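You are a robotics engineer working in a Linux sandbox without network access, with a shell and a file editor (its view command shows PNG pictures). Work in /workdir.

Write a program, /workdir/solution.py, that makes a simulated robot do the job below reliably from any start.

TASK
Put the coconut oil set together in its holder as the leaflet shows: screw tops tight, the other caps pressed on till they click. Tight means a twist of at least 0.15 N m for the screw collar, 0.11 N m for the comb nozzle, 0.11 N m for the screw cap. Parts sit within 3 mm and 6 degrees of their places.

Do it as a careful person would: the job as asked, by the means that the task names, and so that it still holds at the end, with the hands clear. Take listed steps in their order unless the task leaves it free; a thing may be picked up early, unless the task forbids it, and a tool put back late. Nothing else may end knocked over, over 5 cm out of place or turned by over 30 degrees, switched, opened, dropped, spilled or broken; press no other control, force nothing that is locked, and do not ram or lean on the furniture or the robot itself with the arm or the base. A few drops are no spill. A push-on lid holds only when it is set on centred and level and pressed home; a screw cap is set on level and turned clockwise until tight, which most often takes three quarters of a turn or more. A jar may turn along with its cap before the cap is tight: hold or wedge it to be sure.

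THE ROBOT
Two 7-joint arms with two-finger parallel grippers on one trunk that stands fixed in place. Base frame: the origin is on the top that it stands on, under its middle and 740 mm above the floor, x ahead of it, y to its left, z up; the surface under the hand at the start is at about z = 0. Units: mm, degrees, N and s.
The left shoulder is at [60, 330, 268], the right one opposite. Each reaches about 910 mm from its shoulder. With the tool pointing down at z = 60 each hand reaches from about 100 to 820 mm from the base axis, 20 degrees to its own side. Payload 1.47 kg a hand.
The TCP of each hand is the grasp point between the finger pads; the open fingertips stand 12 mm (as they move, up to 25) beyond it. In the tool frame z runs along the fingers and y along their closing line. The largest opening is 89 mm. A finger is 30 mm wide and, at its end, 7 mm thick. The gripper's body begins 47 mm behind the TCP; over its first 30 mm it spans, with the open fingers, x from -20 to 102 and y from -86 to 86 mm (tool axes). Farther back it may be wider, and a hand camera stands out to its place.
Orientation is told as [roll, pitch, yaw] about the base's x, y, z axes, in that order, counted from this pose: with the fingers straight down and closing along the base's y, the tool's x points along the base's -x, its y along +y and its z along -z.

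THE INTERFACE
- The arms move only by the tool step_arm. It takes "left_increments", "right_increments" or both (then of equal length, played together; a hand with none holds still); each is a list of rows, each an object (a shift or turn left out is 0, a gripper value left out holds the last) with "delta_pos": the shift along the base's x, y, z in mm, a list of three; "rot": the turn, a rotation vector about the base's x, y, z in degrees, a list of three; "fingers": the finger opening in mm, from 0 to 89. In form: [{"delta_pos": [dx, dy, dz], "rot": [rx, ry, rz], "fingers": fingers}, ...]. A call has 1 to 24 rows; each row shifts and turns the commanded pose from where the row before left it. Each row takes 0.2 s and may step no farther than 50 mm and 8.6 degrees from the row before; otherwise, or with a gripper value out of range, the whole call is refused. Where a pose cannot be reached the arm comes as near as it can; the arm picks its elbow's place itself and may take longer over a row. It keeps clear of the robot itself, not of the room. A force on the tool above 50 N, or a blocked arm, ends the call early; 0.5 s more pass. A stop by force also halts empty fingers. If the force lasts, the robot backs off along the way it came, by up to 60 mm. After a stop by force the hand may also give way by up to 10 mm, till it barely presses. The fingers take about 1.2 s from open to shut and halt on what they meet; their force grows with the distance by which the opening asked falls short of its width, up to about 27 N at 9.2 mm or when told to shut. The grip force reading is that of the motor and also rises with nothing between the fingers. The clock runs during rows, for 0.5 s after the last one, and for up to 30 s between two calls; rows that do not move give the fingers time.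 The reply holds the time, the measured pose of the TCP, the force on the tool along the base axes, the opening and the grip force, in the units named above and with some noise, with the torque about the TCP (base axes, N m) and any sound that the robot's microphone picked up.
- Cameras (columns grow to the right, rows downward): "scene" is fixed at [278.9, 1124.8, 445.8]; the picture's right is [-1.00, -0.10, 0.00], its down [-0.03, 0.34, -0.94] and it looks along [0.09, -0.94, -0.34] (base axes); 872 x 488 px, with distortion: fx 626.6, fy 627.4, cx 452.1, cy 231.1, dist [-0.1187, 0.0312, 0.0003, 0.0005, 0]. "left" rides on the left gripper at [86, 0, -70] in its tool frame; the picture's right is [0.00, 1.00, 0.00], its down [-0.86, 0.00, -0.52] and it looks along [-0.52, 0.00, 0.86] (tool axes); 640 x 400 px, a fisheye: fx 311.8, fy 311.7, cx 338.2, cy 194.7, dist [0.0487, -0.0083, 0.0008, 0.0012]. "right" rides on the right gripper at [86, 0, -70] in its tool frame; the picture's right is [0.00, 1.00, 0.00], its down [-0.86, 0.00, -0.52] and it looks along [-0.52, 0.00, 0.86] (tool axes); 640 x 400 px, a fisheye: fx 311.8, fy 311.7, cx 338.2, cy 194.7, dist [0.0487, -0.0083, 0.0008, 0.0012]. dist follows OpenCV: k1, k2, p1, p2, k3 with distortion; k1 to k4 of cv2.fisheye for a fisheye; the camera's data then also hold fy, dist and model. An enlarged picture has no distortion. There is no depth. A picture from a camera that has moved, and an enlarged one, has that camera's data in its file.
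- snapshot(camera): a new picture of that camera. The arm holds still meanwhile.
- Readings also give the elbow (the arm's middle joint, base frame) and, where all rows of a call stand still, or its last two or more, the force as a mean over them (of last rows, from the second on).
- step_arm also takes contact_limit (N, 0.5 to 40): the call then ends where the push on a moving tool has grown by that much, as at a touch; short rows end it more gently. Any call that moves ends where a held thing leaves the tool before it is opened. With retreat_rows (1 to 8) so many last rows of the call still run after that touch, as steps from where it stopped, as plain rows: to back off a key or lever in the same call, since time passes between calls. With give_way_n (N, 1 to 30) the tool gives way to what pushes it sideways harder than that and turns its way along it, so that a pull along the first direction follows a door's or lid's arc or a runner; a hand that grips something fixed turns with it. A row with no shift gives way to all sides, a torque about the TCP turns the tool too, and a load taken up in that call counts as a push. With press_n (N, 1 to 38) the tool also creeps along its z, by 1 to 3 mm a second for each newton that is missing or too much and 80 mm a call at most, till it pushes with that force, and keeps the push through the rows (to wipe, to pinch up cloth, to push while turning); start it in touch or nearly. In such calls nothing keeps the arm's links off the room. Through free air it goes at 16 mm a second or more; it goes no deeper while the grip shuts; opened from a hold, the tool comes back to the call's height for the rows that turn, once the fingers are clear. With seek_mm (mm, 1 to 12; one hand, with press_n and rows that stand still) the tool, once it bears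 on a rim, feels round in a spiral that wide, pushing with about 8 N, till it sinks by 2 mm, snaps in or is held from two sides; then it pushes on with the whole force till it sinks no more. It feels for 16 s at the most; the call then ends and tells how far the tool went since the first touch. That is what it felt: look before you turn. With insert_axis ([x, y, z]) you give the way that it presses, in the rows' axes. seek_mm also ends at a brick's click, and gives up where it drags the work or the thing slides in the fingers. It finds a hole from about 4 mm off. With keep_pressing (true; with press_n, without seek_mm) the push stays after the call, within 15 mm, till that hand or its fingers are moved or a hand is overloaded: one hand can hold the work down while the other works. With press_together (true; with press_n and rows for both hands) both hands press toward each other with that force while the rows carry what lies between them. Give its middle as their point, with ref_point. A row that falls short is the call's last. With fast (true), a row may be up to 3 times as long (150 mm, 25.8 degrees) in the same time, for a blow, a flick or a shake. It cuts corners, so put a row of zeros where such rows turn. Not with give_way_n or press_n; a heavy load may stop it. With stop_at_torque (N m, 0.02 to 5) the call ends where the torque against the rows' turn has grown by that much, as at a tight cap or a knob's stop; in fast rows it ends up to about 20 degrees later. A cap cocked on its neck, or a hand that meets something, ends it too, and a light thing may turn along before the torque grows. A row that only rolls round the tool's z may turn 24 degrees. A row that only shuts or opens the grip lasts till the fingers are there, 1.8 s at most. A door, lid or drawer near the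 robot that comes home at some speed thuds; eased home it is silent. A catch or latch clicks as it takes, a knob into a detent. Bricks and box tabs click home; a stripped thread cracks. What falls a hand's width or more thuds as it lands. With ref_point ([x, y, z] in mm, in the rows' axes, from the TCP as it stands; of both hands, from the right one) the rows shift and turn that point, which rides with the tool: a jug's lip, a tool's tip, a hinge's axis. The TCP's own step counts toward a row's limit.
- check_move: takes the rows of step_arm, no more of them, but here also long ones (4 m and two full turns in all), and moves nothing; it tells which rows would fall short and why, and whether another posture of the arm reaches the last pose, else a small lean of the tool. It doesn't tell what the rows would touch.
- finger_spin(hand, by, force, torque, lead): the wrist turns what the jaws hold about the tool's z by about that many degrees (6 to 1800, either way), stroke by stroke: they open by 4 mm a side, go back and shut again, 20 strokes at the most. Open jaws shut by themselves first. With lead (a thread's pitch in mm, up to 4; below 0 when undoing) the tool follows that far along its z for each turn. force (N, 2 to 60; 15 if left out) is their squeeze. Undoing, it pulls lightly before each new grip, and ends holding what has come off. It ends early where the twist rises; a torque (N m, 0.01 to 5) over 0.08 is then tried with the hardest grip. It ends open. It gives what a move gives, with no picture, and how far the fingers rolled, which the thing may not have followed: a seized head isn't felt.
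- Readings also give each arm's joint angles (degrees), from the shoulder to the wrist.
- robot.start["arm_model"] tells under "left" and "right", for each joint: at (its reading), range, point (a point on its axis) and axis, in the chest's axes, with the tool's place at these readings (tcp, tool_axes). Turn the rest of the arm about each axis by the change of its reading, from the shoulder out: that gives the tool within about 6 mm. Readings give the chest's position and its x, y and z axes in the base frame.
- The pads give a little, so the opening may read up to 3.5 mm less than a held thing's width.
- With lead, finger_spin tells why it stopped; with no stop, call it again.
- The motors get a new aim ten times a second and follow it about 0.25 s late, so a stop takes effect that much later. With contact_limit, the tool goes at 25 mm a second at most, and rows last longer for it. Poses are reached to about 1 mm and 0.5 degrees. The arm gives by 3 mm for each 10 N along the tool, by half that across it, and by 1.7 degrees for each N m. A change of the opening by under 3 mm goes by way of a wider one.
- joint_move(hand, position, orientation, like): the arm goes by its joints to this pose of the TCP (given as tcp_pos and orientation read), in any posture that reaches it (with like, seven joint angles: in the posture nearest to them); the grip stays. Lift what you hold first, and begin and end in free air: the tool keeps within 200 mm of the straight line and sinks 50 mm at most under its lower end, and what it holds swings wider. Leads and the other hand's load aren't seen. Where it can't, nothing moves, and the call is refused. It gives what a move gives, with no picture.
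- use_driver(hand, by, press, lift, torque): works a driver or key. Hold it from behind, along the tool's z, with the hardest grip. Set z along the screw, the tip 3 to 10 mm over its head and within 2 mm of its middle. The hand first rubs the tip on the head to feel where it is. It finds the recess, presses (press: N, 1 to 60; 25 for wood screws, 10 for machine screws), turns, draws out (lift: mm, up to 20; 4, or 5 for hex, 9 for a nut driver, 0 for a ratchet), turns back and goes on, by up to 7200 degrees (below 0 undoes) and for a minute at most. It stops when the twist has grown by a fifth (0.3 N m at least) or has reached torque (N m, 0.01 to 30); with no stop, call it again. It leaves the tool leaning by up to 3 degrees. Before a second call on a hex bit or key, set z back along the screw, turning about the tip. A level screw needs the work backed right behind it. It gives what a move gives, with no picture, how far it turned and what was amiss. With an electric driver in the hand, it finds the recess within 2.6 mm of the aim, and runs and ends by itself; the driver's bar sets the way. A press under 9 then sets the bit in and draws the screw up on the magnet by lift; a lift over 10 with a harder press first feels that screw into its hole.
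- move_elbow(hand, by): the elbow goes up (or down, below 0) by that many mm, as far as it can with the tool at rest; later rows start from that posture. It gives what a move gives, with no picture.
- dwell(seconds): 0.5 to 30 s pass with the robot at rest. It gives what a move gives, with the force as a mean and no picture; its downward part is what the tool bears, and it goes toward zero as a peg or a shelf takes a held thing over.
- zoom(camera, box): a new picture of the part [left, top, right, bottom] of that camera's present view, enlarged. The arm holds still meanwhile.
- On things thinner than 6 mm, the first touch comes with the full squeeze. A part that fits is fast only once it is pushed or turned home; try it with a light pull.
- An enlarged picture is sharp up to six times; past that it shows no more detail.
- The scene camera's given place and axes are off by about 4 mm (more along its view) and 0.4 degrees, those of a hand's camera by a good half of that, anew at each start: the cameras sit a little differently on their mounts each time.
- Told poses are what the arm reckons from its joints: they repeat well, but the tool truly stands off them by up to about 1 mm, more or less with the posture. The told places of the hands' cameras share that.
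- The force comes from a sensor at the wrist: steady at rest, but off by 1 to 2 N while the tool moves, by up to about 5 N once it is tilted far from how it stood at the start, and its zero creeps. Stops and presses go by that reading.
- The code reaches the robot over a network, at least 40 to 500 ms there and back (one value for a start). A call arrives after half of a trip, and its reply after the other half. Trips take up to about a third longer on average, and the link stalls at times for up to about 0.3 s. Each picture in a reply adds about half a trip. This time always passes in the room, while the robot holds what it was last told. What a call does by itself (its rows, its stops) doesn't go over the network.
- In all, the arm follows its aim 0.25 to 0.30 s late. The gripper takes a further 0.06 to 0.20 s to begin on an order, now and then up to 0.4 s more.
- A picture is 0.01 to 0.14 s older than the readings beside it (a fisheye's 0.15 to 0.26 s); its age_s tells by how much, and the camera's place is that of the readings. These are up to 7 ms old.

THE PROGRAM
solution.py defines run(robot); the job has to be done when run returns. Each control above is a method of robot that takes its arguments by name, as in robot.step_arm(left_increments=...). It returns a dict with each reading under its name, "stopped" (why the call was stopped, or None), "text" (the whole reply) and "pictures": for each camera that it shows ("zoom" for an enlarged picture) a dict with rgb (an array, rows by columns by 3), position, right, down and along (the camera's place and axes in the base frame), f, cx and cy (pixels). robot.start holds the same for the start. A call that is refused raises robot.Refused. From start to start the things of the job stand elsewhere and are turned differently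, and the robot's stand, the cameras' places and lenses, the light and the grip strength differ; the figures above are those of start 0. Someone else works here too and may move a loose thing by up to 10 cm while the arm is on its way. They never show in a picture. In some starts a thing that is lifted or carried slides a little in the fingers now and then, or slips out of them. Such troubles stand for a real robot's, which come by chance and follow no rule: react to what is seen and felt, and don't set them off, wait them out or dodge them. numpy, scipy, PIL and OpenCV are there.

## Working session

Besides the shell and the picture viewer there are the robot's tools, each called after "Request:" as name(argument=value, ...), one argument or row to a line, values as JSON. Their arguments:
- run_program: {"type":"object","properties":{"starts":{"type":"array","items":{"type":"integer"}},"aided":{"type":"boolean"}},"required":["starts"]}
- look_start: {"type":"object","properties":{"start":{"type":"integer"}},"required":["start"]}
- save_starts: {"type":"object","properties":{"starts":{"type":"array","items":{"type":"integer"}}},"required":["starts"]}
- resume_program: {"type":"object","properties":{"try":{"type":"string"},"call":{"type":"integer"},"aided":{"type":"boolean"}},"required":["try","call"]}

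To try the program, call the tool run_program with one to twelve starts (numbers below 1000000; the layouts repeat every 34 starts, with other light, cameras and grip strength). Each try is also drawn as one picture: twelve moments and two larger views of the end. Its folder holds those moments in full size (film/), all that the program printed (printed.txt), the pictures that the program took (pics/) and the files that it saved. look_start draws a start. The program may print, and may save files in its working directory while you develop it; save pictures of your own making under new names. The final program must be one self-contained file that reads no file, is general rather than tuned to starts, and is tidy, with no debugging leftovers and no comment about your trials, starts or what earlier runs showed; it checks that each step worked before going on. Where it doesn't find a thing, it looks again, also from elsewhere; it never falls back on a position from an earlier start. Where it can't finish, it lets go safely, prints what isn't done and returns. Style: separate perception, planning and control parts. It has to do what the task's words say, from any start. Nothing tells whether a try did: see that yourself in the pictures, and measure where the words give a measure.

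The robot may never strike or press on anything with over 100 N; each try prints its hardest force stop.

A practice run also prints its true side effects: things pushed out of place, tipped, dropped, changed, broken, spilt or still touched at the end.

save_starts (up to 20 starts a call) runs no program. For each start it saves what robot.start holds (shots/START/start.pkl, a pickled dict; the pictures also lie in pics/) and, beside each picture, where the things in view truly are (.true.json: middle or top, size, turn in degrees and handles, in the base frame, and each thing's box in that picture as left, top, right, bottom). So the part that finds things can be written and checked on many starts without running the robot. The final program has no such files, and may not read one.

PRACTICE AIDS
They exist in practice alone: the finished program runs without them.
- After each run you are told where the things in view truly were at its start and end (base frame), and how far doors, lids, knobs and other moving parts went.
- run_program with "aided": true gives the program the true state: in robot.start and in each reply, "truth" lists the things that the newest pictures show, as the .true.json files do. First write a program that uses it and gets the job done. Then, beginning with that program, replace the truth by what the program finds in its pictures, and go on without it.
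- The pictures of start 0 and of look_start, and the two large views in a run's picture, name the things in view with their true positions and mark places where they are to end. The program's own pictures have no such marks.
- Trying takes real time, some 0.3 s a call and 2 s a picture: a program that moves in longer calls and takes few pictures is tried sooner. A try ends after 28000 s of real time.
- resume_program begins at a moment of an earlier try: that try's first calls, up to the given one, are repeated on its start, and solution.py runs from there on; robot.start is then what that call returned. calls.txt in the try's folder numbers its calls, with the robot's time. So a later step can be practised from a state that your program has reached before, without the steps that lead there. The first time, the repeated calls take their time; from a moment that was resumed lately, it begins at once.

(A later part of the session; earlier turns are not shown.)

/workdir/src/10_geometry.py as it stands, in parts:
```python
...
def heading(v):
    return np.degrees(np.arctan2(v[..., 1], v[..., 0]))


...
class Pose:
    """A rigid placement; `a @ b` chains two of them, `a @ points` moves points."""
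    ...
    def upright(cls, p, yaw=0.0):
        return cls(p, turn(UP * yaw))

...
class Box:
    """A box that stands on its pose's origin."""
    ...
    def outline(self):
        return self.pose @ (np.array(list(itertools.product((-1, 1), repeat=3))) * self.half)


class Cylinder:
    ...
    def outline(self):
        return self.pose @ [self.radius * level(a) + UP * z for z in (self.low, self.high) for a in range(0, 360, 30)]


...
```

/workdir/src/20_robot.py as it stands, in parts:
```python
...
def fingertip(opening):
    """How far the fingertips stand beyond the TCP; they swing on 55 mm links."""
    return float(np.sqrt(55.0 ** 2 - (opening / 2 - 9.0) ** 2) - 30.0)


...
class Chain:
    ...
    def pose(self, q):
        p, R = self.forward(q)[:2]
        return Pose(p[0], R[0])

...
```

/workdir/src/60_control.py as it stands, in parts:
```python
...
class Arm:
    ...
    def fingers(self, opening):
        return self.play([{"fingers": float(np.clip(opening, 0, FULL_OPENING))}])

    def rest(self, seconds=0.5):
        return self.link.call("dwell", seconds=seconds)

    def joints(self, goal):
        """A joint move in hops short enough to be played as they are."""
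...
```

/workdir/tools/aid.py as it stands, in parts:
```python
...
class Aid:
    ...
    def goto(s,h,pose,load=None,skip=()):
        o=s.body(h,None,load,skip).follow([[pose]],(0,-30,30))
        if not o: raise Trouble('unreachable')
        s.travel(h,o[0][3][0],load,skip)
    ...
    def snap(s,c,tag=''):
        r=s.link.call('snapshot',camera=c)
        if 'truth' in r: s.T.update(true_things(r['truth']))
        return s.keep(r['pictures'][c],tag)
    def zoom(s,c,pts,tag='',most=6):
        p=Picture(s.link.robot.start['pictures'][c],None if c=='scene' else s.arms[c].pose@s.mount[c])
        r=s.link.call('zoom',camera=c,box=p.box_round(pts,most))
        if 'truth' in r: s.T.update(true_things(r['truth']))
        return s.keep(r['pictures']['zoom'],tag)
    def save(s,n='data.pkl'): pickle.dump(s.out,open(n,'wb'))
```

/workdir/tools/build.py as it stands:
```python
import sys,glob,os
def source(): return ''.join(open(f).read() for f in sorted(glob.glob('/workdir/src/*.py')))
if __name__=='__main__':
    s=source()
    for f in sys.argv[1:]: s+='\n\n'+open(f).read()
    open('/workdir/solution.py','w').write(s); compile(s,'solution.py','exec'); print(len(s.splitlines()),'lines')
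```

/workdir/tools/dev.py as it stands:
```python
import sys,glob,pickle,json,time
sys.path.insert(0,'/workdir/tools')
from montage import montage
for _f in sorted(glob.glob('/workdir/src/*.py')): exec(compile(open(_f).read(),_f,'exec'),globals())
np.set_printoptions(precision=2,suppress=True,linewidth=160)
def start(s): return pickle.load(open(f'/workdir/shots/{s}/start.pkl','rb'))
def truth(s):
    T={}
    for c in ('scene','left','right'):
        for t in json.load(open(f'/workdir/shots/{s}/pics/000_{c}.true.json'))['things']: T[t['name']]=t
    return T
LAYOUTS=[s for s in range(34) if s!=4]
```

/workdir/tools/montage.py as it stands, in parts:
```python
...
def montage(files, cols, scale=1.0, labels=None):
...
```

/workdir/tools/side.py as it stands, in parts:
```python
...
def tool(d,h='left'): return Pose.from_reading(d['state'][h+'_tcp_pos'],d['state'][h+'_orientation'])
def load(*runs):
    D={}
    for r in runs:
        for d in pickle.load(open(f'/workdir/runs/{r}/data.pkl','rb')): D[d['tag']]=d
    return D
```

View /workdir/start0/pics/000_scene.png

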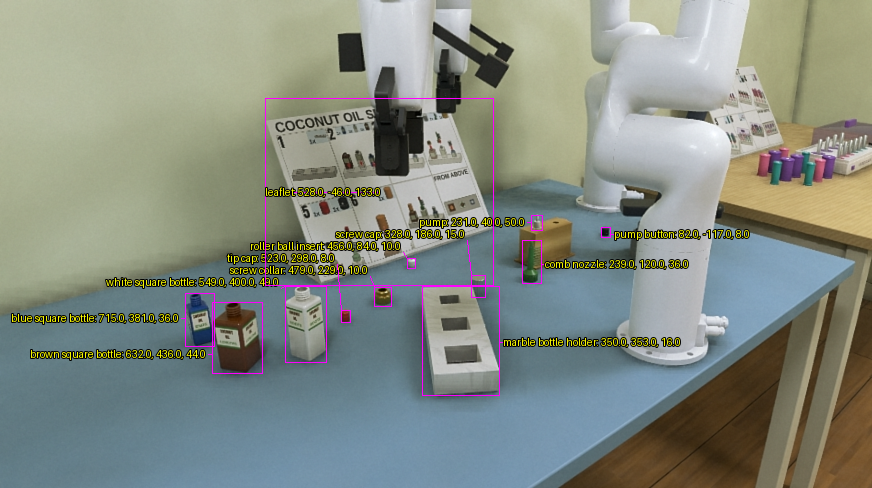

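```bash
cd /workdir && cat tools/exp.py tools/side.py tools/montage.py; ls runs view | head -100; python3 - <<'E'
import json
print(json.dumps(json.load(open('shots/0/pics/000_scene.true.json')))[:3500])
E
```

```text
def run(robot):
    A=Aid(robot); h='left'; a=A.arms[h]
    cam=Picture(robot.start['pictures']['scene']).pose
    A.goto('right',Pose.tool([170,-140,400],150))
    G={'hood':(26,12),'nozzle':(27,4)}
    try:
      t=A.T['holder']; H=Pose.upright(np.array(t['centre'])*[1,1,0],t['yaw'])
      for f in (90,-90):
        for x in (-80,0,80):
          try: A.goto(h,Pose.tool(H@[x,0,130],t['yaw']+f))
          except Trouble as e: print(e,f,x); continue
          A.zoom(h,Box(H@Pose([x,0,0]),(90,90,32)).outline(),f'holder {x} {f}')
      for n,(w,tz) in G.items():
        t=A.T[n]; c=np.array(t['centre'],float); z=tz+fingertip(w)
        yaws=[t['yaw']+k*90 for k in range(4)] if n in('blue','white','brown') else [t['yaw'],t['yaw']+180] if n=='nozzle' else range(0,360,15)
        tr=[[Pose.tool([c[0],c[1],z+dz],y) for dz in (130,70,30,0)] for y in yaws]
        o=A.body(h,w+14,skip=[n]).follow(tr,(0,-30,30,-60,60))
        print(n,len(o))
        if not o: continue
        T=tr[o[0][2]]; a.fingers(60); A.travel(h,o[0][3][0])
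        if n=='pump': A.zoom(h,Box(Pose([c[0],c[1],0]),(150,150,90)).outline(),'block')
        a.line(T[1])
        A.zoom(h,Cylinder(Pose([c[0],c[1],0]),t['size'][0]*.7+4,max(0,t['foot_top_z'][1]-70 if n!='pump' else 60),t['foot_top_z'][1]+3).outline(),n+' hover')
        if n=='nozzle':
            a.line(T[0]); A.zoom('scene',Cylinder(Pose([c[0],c[1],0]),20,0,75).outline(),'nozzle rest'); 
            A.goto(h,Pose.tool(np.array([c[0],c[1],60])+110*level(t['yaw']+90),t['yaw']+90,20)); A.zoom(h,Cylinder(Pose([c[0],c[1],0]),20,0,75).outline(),'nozzle teeth'); continue
        a.fingers(w+14); a.line(T[3],15,contact_limit=8); r=a.fingers(0); print(' grip',a.opening,a.reading('grip_force'),a.reading('ft_force'))
        a.line(T[0]); print(' lifted',a.opening,a.rest()[h+'_ft_force'])
        inhand=T[3].inverse()@Pose([c[0],c[1],t['foot_top_z'][0]])
        S=lambda: Cylinder(a.pose@inhand,t['size'][0]*.7+2,-3,t['size'][2]+3).outline()
        A.zoom(h,S(),n+' inhand')
        load=np.array([[0,0,zz,22] for zz in (30,50,70,90)]) if n in('pump','white','brown') else None
        P=np.array([540,600,290.]); v=unit(P-cam.p); el=np.degrees(np.arcsin(-v[2]))
        A.goto(h,Pose.tool(P,heading(v),el*-1),load,[n])
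        A.zoom('scene',S(),n+' side')
        if n in('hood','roller','pump'):
            a.line(Pose.tool(P,heading(v),-el-40))
            A.zoom('scene',S(),n+' below')
        A.travel(h,o[0][3][0],load,[n]); a.line(T[1]); a.line(T[3].shifted(UP*.5),10,contact_limit=10); a.fingers(w+14); a.line(T[0])
    finally: A.save()
import sys; sys.path.insert(0,'/workdir/tools')
from dev import *
def rect(pic,O,U,V,ur,vr,sc,grid=5,gamma=.7):
    us=np.arange(ur[0],ur[1],1/sc); vs=np.arange(vr[1],vr[0],-1/sc)
    uu,vv=np.meshgrid(us,vs); uv=pic.project(O+uu[...,None]*U+vv[...,None]*V).astype(np.float32)
    im=cv2.remap(pic.rgb[:,:,::-1].copy(),uv[...,0],uv[...,1],cv2.INTER_CUBIC); im=(255*(im/255.)**gamma).astype(np.uint8); o=im.copy()
    for u in range(int(np.ceil(ur[0]/grid))*grid,int(ur[1])+1,grid):
        x=int(round((u-ur[0])*sc)); cv2.line(o,(x,0),(x,o.shape[0]),(0,0,255) if u==0 else (255,0,255),1); cv2.putText(im,str(u),(x-6,im.shape[0]-3),0,.33,(0,0,0),1)
    for v in range(int(np.ceil(vr[0]/grid))*grid,int(vr[1])+1,grid):
        y=int(round((vr[1]-v)*sc)); cv2.line(o,(0,y),(o.shape[1],y),(0,0,255) if v==0 else (255,0,255),1); cv2.putText(im,str(v),(1,y+4),0,.33,(0,0,0),1)
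    return cv2.addWeighted(im,.72,o,.28,0)
def tool(d,h='left'): return Pose.from_reading(d['state'][h+'_tcp_pos'],d['state'][h+'_orientation'])
def load(*runs):
    D={}
    for r in runs:
        for d in pickle.load(open(f'/workdir/runs/{r}/data.pkl','rb')): D[d['tag']]=d
    return D
import sys, cv2, numpy as np
def montage(files, cols, scale=1.0, labels=None):
    ims=[cv2.imread(f) if isinstance(f,str) else f for f in files]
    h=max(i.shape[0] for i in ims); w=max(i.shape[1] for i in ims)
    rows=(len(ims)+cols-1)//cols
    M=np.zeros((rows*h,cols*w,3),np.uint8)
    for k,i in enumerate(ims):
        r,c=divmod(k,cols)
        M[r*h:r*h+i.shape[0],c*w:c*w+i.shape[1]]=i
        if labels: cv2.putText(M,str(labels[k]),(c*w+5,r*h+20),0,0.6,(0,0,255),2)
    if scale!=1: M=cv2.resize(M,None,fx=scale,fy=scale,interpolation=cv2.INTER_AREA if scale<1 else cv2.INTER_CUBIC)
    return M
if __name__=='__main__':
    out,cols,scale=sys.argv[1],int(sys.argv[2]),float(sys.argv[3])
    fs=sys.argv[4:]
    cv2.imwrite(out,montage(fs,cols,scale,[f.split('/')[-1][:-4] if 'shots' not in f else f.split('/')[1] for f in fs]))
runs:
003_start1
004_start1
005_start1
006_start1
007_start20
008_start1
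009_start1
010_start1
011_start1
012_start9
013_start3

view:
m1.png
m2.png
m3.png
{"time_s": 0.0, "things": [{"name": "marble bottle holder", "centre": [350.0, 353.0, 16.0], "size": [250.0, 80.0, 32.0], "yaw": -78.0, "tilt": 0, "foot_top_z": [0.0, 32.0], "box": [422, 286, 499, 395]}, {"name": "brown square bottle", "centre": [632.0, 436.0, 44.0], "size": [42.0, 42.0, 88.0], "yaw": -8.0, "tilt": 0, "foot_top_z": [0.0, 88.0], "box": [212, 302, 262, 373]}, {"name": "white square bottle", "centre": [549.0, 400.0, 49.0], "size": [36.0, 36.0, 98.0], "yaw": -24.0, "tilt": 0, "foot_top_z": [0.0, 98.0], "box": [285, 286, 326, 362]}, {"name": "blue square bottle", "centre": [715.0, 381.0, 36.0], "size": [28.0, 28.0, 72.0], "yaw": -52.0, "tilt": 0, "foot_top_z": [0.0, 72.0], "box": [185, 293, 214, 346]}, {"name": "pump", "centre": [231.0, 40.0, 50.0], "size": [19.0, 19.0, 83.0], "yaw": -135.0, "tilt": 0, "foot_top_z": [8.0, 91.0], "box": [531, 215, 542, 230]}, {"name": "screw collar", "centre": [479.0, 229.0, 10.0], "size": [27.0, 27.0, 21.0], "yaw": 60.0, "tilt": 0, "foot_top_z": [0.0, 21.0], "box": [374, 287, 391, 306]}, {"name": "pump button", "centre": [82.0, -117.0, 8.0], "size": [16.0, 16.0, 16.0], "yaw": -97.0, "tilt": 0, "foot_top_z": [0.0, 16.0], "box": [601, 227, 610, 237]}, {"name": "pump hood", "centre": [174.0, -106.0, 17.0], "size": [26.0, 26.0, 34.0], "yaw": -167.0, "tilt": 0, "foot_top_z": [0.0, 34.0]}, {"name": "comb nozzle", "centre": [239.0, 120.0, 36.0], "size": [34.0, 27.0, 72.0], "yaw": -149.0, "tilt": 0, "foot_top_z": [0.0, 72.0], "box": [522, 240, 541, 283]}, {"name": "tip cap", "centre": [523.0, 298.0, 8.0], "size": [13.0, 13.0, 16.0], "yaw": 78.0, "tilt": 0, "foot_top_z": [0.0, 16.0], "box": [341, 310, 350, 322]}, {"name": "roller ball insert", "centre":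 [456.0, 84.0, 10.0], "size": [15.0, 15.0, 19.0], "yaw": -85.0, "tilt": 0, "foot_top_z": [0.0, 19.0], "box": [407, 258, 415, 268]}, {"name": "screw cap", "centre": [328.0, 186.0, 15.0], "size": [23.0, 23.0, 29.0], "yaw": 116.0, "tilt": 0, "foot_top_z": [0.0, 29.0], "box": [471, 275, 485, 297]}, {"name": "leaflet", "centre": [528.0, -46.0, 133.0], "size": [420.0, 193.0, 265.0], "yaw": -132.0, "tilt": 0, "foot_top_z": [0.0, 265.0], "box": [265, 98, 493, 285]}]}
```

```bash
cd /workdir && python3 - <<'E'
import sys; sys.path.insert(0,'tools')
from side import *
D=load('010_start1','012_start9','013_start3')
print(list(D))
tags=[t for t in D if 'hover' in t or 'inhand' in t][:24]
cv2.imwrite('view/m1.png',montage([D[t]['rgb'][:,:,::-1] for t in tags],6,0.42,tags))
E
```

```text
['collar hover', 'collar inhand', 'collar side', 'collar below', 'button hover', 'button inhand', 'button side', 'button below', 'tip hover', 'tip inhand', 'tip side', 'tip below', 'cap hover', 'cap inhand', 'cap side', 'cap below', 'nozzle hover', 'nozzle inhand', 'nozzle side', 'nozzle below', 'blue hover', 'blue inhand', 'blue side', 'blue below', 'white hover', 'holder -80 90', 'holder 0 90', 'holder 80 90', 'holder -80 -90', 'holder 0 -90', 'holder 80 -90', 'block', 'pump hover', 'pump inhand', 'pump side', 'pump below', 'roller hover', 'roller inhand', 'roller side', 'roller below', 'white inhand', 'white side', 'brown hover', 'brown inhand', 'brown side', 'hood hover', 'hood inhand', 'hood side', 'hood below', 'nozzle rest', 'nozzle teeth']
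```

View /workdir/view/m1.png

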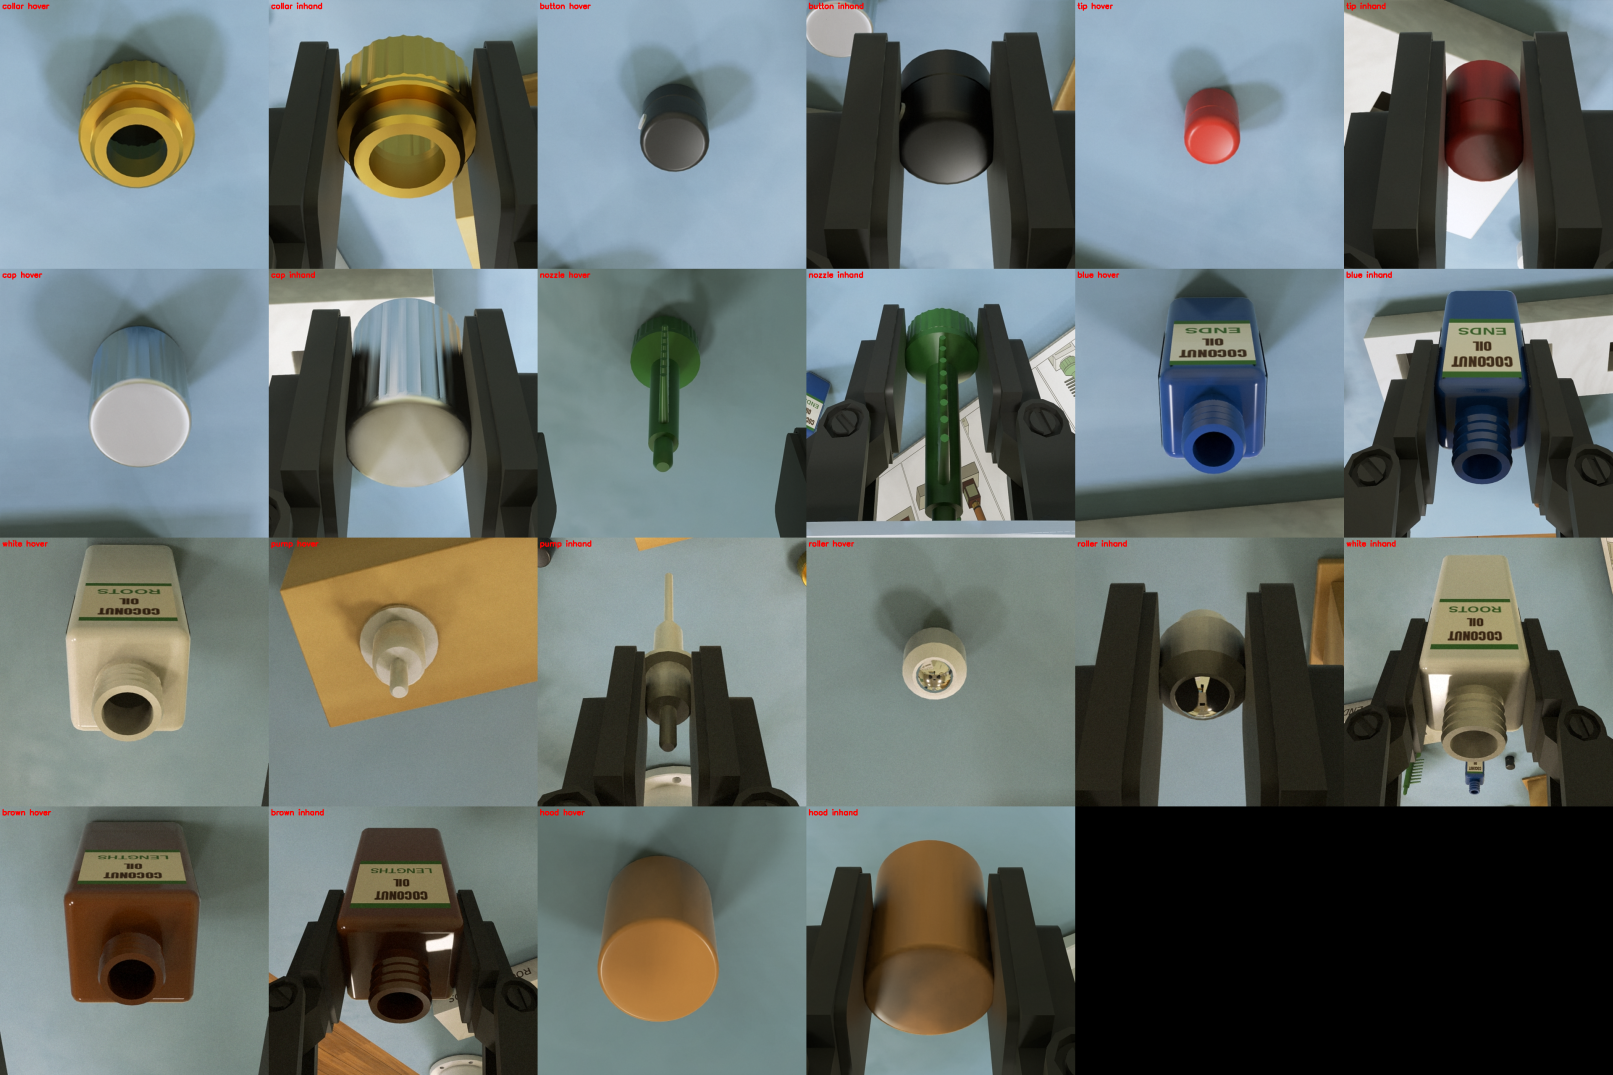

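```bash
cd /workdir && python3 - <<'E'
import sys; sys.path.insert(0,'tools')
from side import *
G=pickle.load(open('runs/005_start1/geo1.pkl','rb'))
print(type(G), len(G))
for g in (G if isinstance(G,list) else G.items()):
    if isinstance(g,dict): print({k:(v if not hasattr(v,'shape') else v.shape) for k,v in g.items() if k in('tag','f','cx','cy','rgb')})
    else: print(g[0], type(g[1]), list(g[1])[:12] if isinstance(g[1],dict) else '')
S={}
for s in LAYOUTS:
    for n,t in truth(s).items(): S.setdefault(n,set()).add(tuple(t['size']))
print(S)
E
cat runs/013_start3/calls.txt | head -30; ls -la runs/013_start3 runs/013_start3/pics | head -40
```

```text
<class 'list'> 15
{'f': 947.0, 'cx': 399.5, 'cy': 339.8, 'rgb': (487, 872, 3)}
{'f': 2084.9, 'cx': 365.3, 'cy': 202.0, 'rgb': (487, 872, 3)}
{'f': 947.0, 'cx': 399.5, 'cy': 339.8, 'rgb': (487, 872, 3)}
{'f': 2248.0, 'cx': 358.1, 'cy': 198.8, 'rgb': (487, 872, 3)}
{'f': 311.8, 'cx': 338.2, 'cy': 194.7, 'rgb': (400, 640, 3)}
{'f': 2248.0, 'cx': 358.1, 'cy': 198.8, 'rgb': (487, 872, 3)}
{'f': 311.8, 'cx': 338.2, 'cy': 194.7, 'rgb': (400, 640, 3)}
{'f': 2248.0, 'cx': 358.1, 'cy': 198.8, 'rgb': (487, 872, 3)}
{'f': 311.8, 'cx': 338.2, 'cy': 194.7, 'rgb': (400, 640, 3)}
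{'f': 2248.0, 'cx': 358.1, 'cy': 198.8, 'rgb': (487, 872, 3)}
{'f': 311.8, 'cx': 338.2, 'cy': 194.7, 'rgb': (400, 640, 3)}
{'f': 2248.0, 'cx': 358.1, 'cy': 198.8, 'rgb': (487, 872, 3)}
{'f': 311.8, 'cx': 338.2, 'cy': 194.7, 'rgb': (400, 640, 3)}
{'f': 2248.0, 'cx': 358.1, 'cy': 198.8, 'rgb': (487, 872, 3)}
{'f': 311.8, 'cx': 338.2, 'cy': 194.7, 'rgb': (400, 640, 3)}
{'marble bottle holder': {(250.0, 80.0, 32.0)}, 'brown square bottle': {(42.0, 42.0, 88.0)}, 'white square bottle': {(36.0, 36.0, 98.0)}, 'blue square bottle': {(28.0, 28.0, 72.0)}, 'pump': {(19.0, 19.0, 83.0)}, 'screw collar': {(27.0, 27.0, 21.0)}, 'pump button': {(16.0, 16.0, 16.0)}, 'pump hood': {(26.0, 26.0, 34.0)}, 'comb nozzle': {(34.0, 27.0, 72.0)}, 'tip cap': {(13.0, 13.0, 16.0)}, 'roller ball insert': {(15.0, 15.0, 19.0)}, 'screw cap': {(23.0, 23.0, 29.0)}, 'leaflet': {(420.0, 193.0, 265.0)}}
1 2.1 s joint_move
2 4.1 s joint_move
3 4.3 s zoom
4 5.8 s joint_move
5 5.9 s zoom
6 7.1 s joint_move
7 7.2 s zoom
8 11.3 s joint_move
9 11.4 s zoom
10 12.7 s joint_move
11 12.8 s zoom
12 14.1 s joint_move
13 14.3 s zoom
14 15.8 s step_arm
15 17.8 s joint_move
16 18.8 s step_arm
17 19.0 s zoom
18 20.3 s step_arm
19 23.8 s step_arm
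20 25.3 s step_arm
21 27.0 s step_arm
22 28.1 s dwell
23 28.3 s zoom
24 32.2 s joint_move
25 32.3 s zoom
26 34.1 s step_arm
27 34.2 s zoom
28 37.8 s joint_move
29 39.1 s step_arm
30 42.6 s step_arm
runs/013_start3:
total 17108
drwxr-xr-x  4 agent agent     4096 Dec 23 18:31 .
drwxr-xr-x 13 agent agent     4096 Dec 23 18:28 ..
-rw-r--r--  1 agent agent      713 Jan  1  1970 calls.txt
-rw-r--r--  1 agent agent 16151651 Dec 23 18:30 data.pkl
drwxr-xr-x  2 agent agent     4096 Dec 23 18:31 film
-rw-r--r--  1 agent agent  1301774 Jan  1  1970 film.png
drwxr-xr-x  2 agent agent     4096 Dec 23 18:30 pics
-rw-r--r--  1 agent agent       82 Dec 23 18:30 printed.txt
-rw-r--r--  1 agent agent    32888 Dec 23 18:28 solution.py

runs/013_start3/pics:
total 6696
drwxr-xr-x 2 agent agent   4096 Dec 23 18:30 .
drwxr-xr-x 4 agent agent   4096 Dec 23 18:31 ..
-rw-r--r-- 1 agent agent    267 Jan  1  1970 000_left.json
-rw-r--r-- 1 agent agent 315700 Jan  1  1970 000_left.png
-rw-r--r-- 1 agent agent    267 Jan  1  1970 000_right.json
-rw-r--r-- 1 agent agent 344904 Jan  1  1970 000_right.png
-rw-r--r-- 1 agent agent    270 Jan  1  1970 000_scene.json
-rw-r--r-- 1 agent agent 606564 Jan  1  1970 000_scene.png
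-rw-r--r-- 1 agent agent    197 Jan  1  1970 003_zoom.json
-rw-r--r-- 1 agent agent 380654 Jan  1  1970 003_zoom.png
-rw-r--r-- 1 agent agent    194 Jan  1  1970 006_zoom.json
-rw-r--r-- 1 agent agent 377533 Jan  1  1970 006_zoom.png
-rw-r--r-- 1 agent agent    196 Jan  1  1970 008_zoom.json
-rw-r--r-- 1 agent agent 379027 Jan  1  1970 008_zoom.png
-rw-r--r-- 1 agent agent    197 Jan  1  1970 011_zoom.json
-rw-r--r-- 1 agent agent 384965 Jan  1  1970 011_zoom.png
-rw-r--r-- 1 agent agent    199 Jan  1  1970 013_zoom.json
-rw-r--r-- 1 agent agent 377934 Jan  1  1970 013_zoom.png
-rw-r--r-- 1 agent agent    197 Jan  1  1970 015_zoom.json
-rw-r--r-- 1 agent agent 382028 Jan  1  1970 015_zoom.png
-rw-r--r-- 1 agent agent    198 Jan  1  1970 020_zoom.json
-rw-r--r-- 1 agent agent 382439 Jan  1  1970 020_zoom.png
-rw-r--r-- 1 agent agent    197 Jan  1  1970 027_zoom.json
-rw-r--r-- 1 agent agent 393981 Jan  1  1970 027_zoom.png
-rw-r--r-- 1 agent agent    194 Jan  1  1970 030_zoom.json
-rw-r--r-- 1 agent agent 553044 Jan  1  1970 030_zoom.png
```

```bash
cd /workdir && python3 - <<'E'
import sys; sys.path.insert(0,'tools')
from dev import *
for s in LAYOUTS:
    T=truth(s); t=T.get('marble bottle holder')
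    if t: 
        c=np.array(t['centre'][:2]); print(s,c,t['yaw'],[round(float(np.linalg.norm(c-[60,y]))) for y in (330,-330)], end=' | ')
E
cat > tools/exp.py <<'E'
def run(robot):
    A=Aid(robot); t=A.T['holder']; H=Pose.upright(np.array(t['centre'])*[1,1,0],t['yaw'])
    h='left' if H.p[1]>0 else 'right'; a=A.arms[h]; o='left' if h=='right' else 'right'
    t0=time.time()
    try:
        A.goto(o,Pose.tool([250,-330 if o=='right' else 330,420],0))
        az=heading(H.p-a.chain.shoulder)
        for z in (110,):
            A.goto(h,Pose.tool(H@[0,0,z],az))
            q=a.q
            for d in (-135,-45,45,135):
                g=q.copy(); g[6]=d; a.joints(g); a.rest()
                A.zoom(h,Box(H,(150,84,34)).outline(),f'holder {z} {d}')
                if d==-45: A.snap(h,f'holder wide {z} {d}')
        A.goto(h,Pose.tool(H@[0,0,330],az,-10))
        for w in (89,55,41,27,14):
            a.fingers(w); a.rest()
            P=a.pose@[[x,y,z] for x in(-15,15) for y in(-w/2-22,w/2+22) for z in(-40,fingertip(w)+4)]
            A.zoom(h,P,f'fingers {w}')
        print(time.time()-t0,len(A.out),[d['rgb'].shape for d in A.out])
    finally: A.save()
E
python3 tools/build.py tools/aid.py tools/exp.py
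```

```text
0 [350. 353.] -78.0 [291, 742] | 1 [332. 265.] -132.0 [280, 654] | 2 [ 230. -153.] -45.0 [512, 245] | 3 [396. 195.] 44.0 [362, 623] | 5 [403. 246.] -45.0 [353, 670] | 6 [ 517. -197.] -56.0 [698, 476] | 7 [314. 294.] 133.0 [257, 674] | 8 [376. 136.] -43.0 [371, 563] | 9 [336. 317.] 131.0 [276, 703] | 10 [317. 382.] 99.0 [262, 757] | 11 [361. 361.] -54.0 [303, 754] | 12 [ 286. -300.] 123.0 [669, 228] | 13 [236. 202.] 21.0 [218, 560] | 14 [ 321. -446.] 108.0 [819, 286] | 15 [184. 257.] -142.0 [144, 600] | 16 [395. 258.] -137.0 [343, 677] | 17 [407. 183.] 178.0 [377, 619] | 18 [ 290. -334.] 52.0 [703, 230] | 19 [ 325. -240.] -45.0 [629, 280] | 20 [ 278. -142.] -116.0 [520, 288] | 21 [ 241. -183.] 137.0 [544, 233] | 22 [248. 318.] 54.0 [188, 675] | 23 [218. 210.] -133.0 [198, 563] | 24 [ 372. -275.] 44.0 [681, 317] | 25 [128. -94.] -97.0 [429, 246] | 26 [ 370. -229.] 128.0 [639, 326] | 27 [349. 243.] -137.0 [302, 642] | 28 [ 445. -180.] -8.0 [639, 413] | 29 [385. 313.] -67.0 [325, 720] | 30 [337. 248.] -137.0 [289, 641] | 31 [ 357. -205.] -48.0 [612, 322] | 32 [ 350. -299.] -122.0 [693, 292] | 33 [ 301. -252.] -159.0 [630, 253] | 677 lines
```

Request:
run_program(
  starts=[0,9,12,20],
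  aided=true,
)

```text
start 0: the program ran to its end; ended at 44 s after 31 calls; force stops 0; side effects: none; picture: runs/014_start0/film.png
truly, at the start (base frame, mm): marble bottle holder middle [350.0, 353.0, 16.0], turned -78.0 degrees; brown square bottle middle [632.0, 436.0, 44.0], turned -8.0 degrees; white square bottle middle [549.0, 400.0, 49.0], turned -24.0 degrees; blue square bottle middle [715.0, 381.0, 36.0], turned -52.0 degrees; pump middle [231.0, 40.0, 50.0], turned -135.0 degrees; screw collar middle [479.0, 229.0, 10.0], turned 60.0 degrees; pump button middle [82.0, -117.0, 8.0], turned -97.0 degrees; pump hood middle [174.0, -106.0, 17.0], turned -167.0 degrees; comb nozzle middle [239.0, 120.0, 36.0], turned -149.0 degrees; tip cap middle [523.0, 298.0, 8.0], turned 78.0 degrees; roller ball insert middle [456.0, 84.0, 10.0], turned -85.0 degrees; screw cap middle [328.0, 186.0, 15.0], turned 116.0 degrees; leaflet middle [528.0, -46.0, 133.0], turned -132.0 degrees
truly, at the end (base frame, mm): marble bottle holder middle [350.0, 353.0, 16.0], turned -78.0 degrees; brown square bottle middle [632.0, 436.0, 44.0], turned -8.0 degrees; white square bottle middle [549.0, 400.0, 49.0], turned -24.0 degrees; blue square bottle middle [715.0, 381.0, 36.0], turned -52.0 degrees; pump middle [231.0, 40.0, 50.0], turned -135.0 degrees; screw collar middle [479.0, 229.0, 10.0], turned 60.0 degrees; pump button middle [82.0, -117.0, 8.0], turned -97.0 degrees; pump hood middle [174.0, -106.0, 17.0], turned -167.0 degrees; comb nozzle middle [239.0, 120.0, 36.0], turned -149.0 degrees; tip cap middle [523.0, 298.0, 8.0], turned 78.0 degrees; roller ball insert middle [456.0, 84.0, 10.0], turned -85.0 degrees; screw cap middle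 [328.0, 186.0, 15.0], turned 116.0 degrees
82.19239354133606 10 [(640, 640, 3), (640, 640, 3), (400, 640, 3), (640, 640, 3), (640, 640, 3), (640, 640, 3), (640, 640, 3), (640, 640, 3), (640, 640, 3), (640, 640, 3)]

start 9: the program ran to its end; ended at 43 s after 31 calls; force stops 0; side effects: none; picture: runs/014_start9/film.png
truly, at the start (base frame, mm): marble bottle holder middle [336.0, 317.0, 16.0], turned 131.0 degrees; brown square bottle middle [593.0, 534.0, 44.0], turned -171.0 degrees; white square bottle middle [638.0, 351.0, 49.0], turned -66.0 degrees; blue square bottle middle [295.0, 201.0, 36.0], turned 112.0 degrees; pump middle [231.0, 40.0, 50.0], turned -135.0 degrees; screw collar middle [111.0, 48.0, 10.0], turned -100.0 degrees; pump button middle [280.0, 130.0, 8.0], turned 58.0 degrees; pump hood middle [95.0, -95.0, 17.0], turned 164.0 degrees; comb nozzle middle [249.0, 286.0, 36.0], turned -53.0 degrees; tip cap middle [439.0, 163.0, 8.0], turned -165.0 degrees; roller ball insert middle [354.0, 16.0, 10.0], turned -114.0 degrees; screw cap middle [294.0, -40.0, 15.0], turned 2.0 degrees; leaflet middle [642.0, 61.0, 133.0], turned -133.0 degrees
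truly, at the end (base frame, mm): marble bottle holder middle [336.0, 317.0, 16.0], turned 131.0 degrees; brown square bottle middle [593.0, 534.0, 44.0], turned -171.0 degrees; white square bottle middle [638.0, 351.0, 49.0], turned -66.0 degrees; blue square bottle middle [295.0, 201.0, 36.0], turned 112.0 degrees; pump middle [231.0, 40.0, 50.0], turned -135.0 degrees; screw collar middle [111.0, 48.0, 10.0], turned -100.0 degrees; pump button middle [280.0, 130.0, 8.0], turned 58.0 degrees; pump hood middle [95.0, -95.0, 17.0], turned 164.0 degrees; comb nozzle middle [249.0, 286.0, 36.0], turned -53.0 degrees; tip cap middle [439.0, 163.0, 8.0], turned -165.0 degrees; roller ball insert middle [354.0, 16.0, 10.0], turned -114.0 degrees; screw cap middle [294.0, -40.0, 15.0], turned 2.0 degrees
76.43755650520325 10 [(640, 640, 3), (640, 640, 3), (400, 640, 3), (640, 640, 3), (640, 640, 3), (640, 640, 3), (640, 640, 3), (640, 640, 3), (640, 640, 3), (640, 640, 3)]

start 12: the program ran to its end; ended at 39 s after 31 calls; force stops 0; side effects: none; picture: runs/014_start12/film.png
truly, at the start (base frame, mm): marble bottle holder middle [286.0, -300.0, 16.0], turned 123.0 degrees; brown square bottle middle [349.0, -186.0, 44.0], turned -48.0 degrees; white square bottle middle [132.0, -152.0, 49.0], turned -7.0 degrees; blue square bottle middle [407.0, -46.0, 36.0], turned -138.0 degrees; pump middle [526.0, -335.0, 50.0], turned -45.0 degrees; screw collar middle [466.0, -406.0, 10.0], turned 38.0 degrees; pump button middle [572.0, -213.0, 8.0], turned 56.0 degrees; pump hood middle [394.0, -262.0, 17.0], turned 41.0 degrees; comb nozzle middle [249.0, -69.0, 36.0], turned -126.0 degrees; tip cap middle [164.0, 82.0, 8.0], turned 88.0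 degrees; roller ball insert middle [673.0, -495.0, 10.0], turned -128.0 degrees; screw cap middle [679.0, -372.0, 15.0], turned 169.0 degrees; leaflet middle [597.0, -24.0, 133.0], turned -43.0 degrees
truly, at the end (base frame, mm): marble bottle holder middle [286.0, -300.0, 16.0], turned 123.0 degrees; brown square bottle middle [349.0, -186.0, 44.0], turned -48.0 degrees; white square bottle middle [132.0, -152.0, 49.0], turned -7.0 degrees; blue square bottle middle [407.0, -46.0, 36.0], turned -138.0 degrees; pump middle [526.0, -335.0, 50.0], turned -45.0 degrees; screw collar middle [466.0, -406.0, 10.0], turned 38.0 degrees; pump button middle [572.0, -213.0, 8.0], turned 56.0 degrees; pump hood middle [394.0, -262.0, 17.0], turned 41.0 degrees; comb nozzle middle [249.0, -69.0, 36.0], turned -126.0 degrees; tip cap middle [164.0, 82.0, 8.0], turned 88.0 degrees; roller ball insert middle [673.0, -495.0, 10.0], turned -128.0 degrees; screw cap middle [679.0, -372.0, 15.0], turned 169.0 degrees
75.37547945976257 10 [(640, 640, 3), (640, 640, 3), (400, 640, 3), (640, 640, 3), (640, 640, 3), (640, 640, 3), (640, 640, 3), (640, 640, 3), (640, 640, 3), (640, 640, 3)]

start 20: the program ran to its end; ended at 54 s after 32 calls; force stops 0; side effects: none; picture: runs/014_start20/film.png
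truly, at the start (base frame, mm): marble bottle holder middle [278.0, -142.0, 16.0], turned -116.0 degrees; brown square bottle middle [104.0, 71.0, 44.0], turned 129.0 degrees; white square bottle middle [191.0, -32.0, 49.0], turned -140.0 degrees; blue square bottle middle [214.0, 115.0, 36.0], turned -37.0 degrees; pump middle [526.0, -335.0, 50.0], turned -45.0 degrees; screw collar middle [409.0, -262.0, 10.0], turned 170.0 degrees; pump button middle [561.0, -508.0, 8.0], turned -79.0 degrees; pump hood middle [498.0, -404.0, 17.0], turned 69.0 degrees; comb nozzle middle [403.0, -328.0, 36.0], turned 129.0 degrees; tip cap middle [100.0, -28.0, 8.0], turned 77.0 degrees; roller ball insert middle [452.0, -307.0, 10.0], turned 86.0 degrees; screw cap middle [339.0, -456.0, 15.0], turned 178.0 degrees; leaflet middle [550.0, -20.0, 133.0], turned -54.0 degrees
truly, at the end (base frame, mm): marble bottle holder middle [278.0, -142.0, 16.0], turned -116.0 degrees; brown square bottle middle [104.0, 71.0, 44.0], turned 129.0 degrees; white square bottle middle [191.0, -32.0, 49.0], turned -140.0 degrees; blue square bottle middle [214.0, 115.0, 36.0], turned -37.0 degrees; pump middle [526.0, -335.0, 50.0], turned -45.0 degrees; screw collar middle [409.0, -262.0, 10.0], turned 170.0 degrees; pump button middle [561.0, -508.0, 8.0], turned -79.0 degrees; pump hood middle [498.0, -404.0, 17.0], turned 69.0 degrees; comb nozzle middle [403.0, -328.0, 36.0], turned 129.0 degrees; tip cap middle [100.0, -28.0, 8.0], turned 77.0 degrees; roller ball insert middle [452.0, -307.0, 10.0], turned 86.0 degrees; screw cap middle [339.0, -456.0, 15.0], turned 178.0 degrees; leaflet middle [550.0, -20.0, 133.0], turned -54.0 degrees
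98.18778276443481 10 [(640, 640, 3), (640, 640, 3), (400, 640, 3), (640, 640, 3), (640, 640, 3), (640, 640, 3), (640, 640, 3), (640, 640, 3), (640, 640, 3), (640, 640, 3)]
```

```bash
cd /workdir; ls runs
```

```text
003_start1
004_start1
005_start1
006_start1
007_start20
008_start1
009_start1
010_start1
011_start1
012_start9
013_start3
014_start0
014_start12
014_start20
014_start9
```

```bash
cd /workdir && ls -l --time-style=full-iso runs/014_*/solution.py runs/014_*/data.pkl | awk '{print $7,$9}'; ls -l --time-style=full-iso runs/014_start0/pics | awk '{print $7,$9}' | tail -5; python3 - <<'E'
import sys; sys.path.insert(0,'tools')
from side import *
D=load('014_start0')
tags=list(D)
for t in tags: print(t,D[t]['f'],D[t]['cx'],D[t]['cy'],D[t]['state']['left_opening'])
cv2.imwrite('view/m1.png',montage([D[t]['rgb'][:,:,::-1] for t in tags if 'wide' not in t],3,0.75,[t for t in tags if 'wide' not in t]))
E
```

```text
18:39:09.100142870 runs/014_start0/data.pkl
18:37:45.841711334 runs/014_start0/solution.py
18:39:01.484142591 runs/014_start12/data.pkl
18:37:44.948853427 runs/014_start12/solution.py
18:39:20.928143302 runs/014_start20/data.pkl
18:37:41.380409829 runs/014_start20/solution.py
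18:39:02.524142629 runs/014_start9/data.pkl
18:37:45.028577032 runs/014_start9/solution.py
00:00:00.000000000 031_zoom.png
00:00:00.000000000 034_zoom.json
00:00:00.000000000 034_zoom.png
00:00:00.000000000 038_zoom.json
00:00:00.000000000 038_zoom.png
holder 110 -135 584.0 333.0 392.6 88.8
holder 110 -45 617.5 288.6 407.6 88.8
holder wide 110 -45 311.8 338.2 194.7 88.8
holder 110 45 583.5 330.4 393.6 88.8
holder 110 135 620.7 287.4 405.4 88.8
fingers 89 279.9 321.3 165.1 88.8
fingers 55 385.1 322.4 132.8 54.7
fingers 41 452.3 322.6 109.4 40.7
fingers 27 546.5 322.9 73.8 26.9
fingers 14 672.9 324.8 23.9 14.0
```

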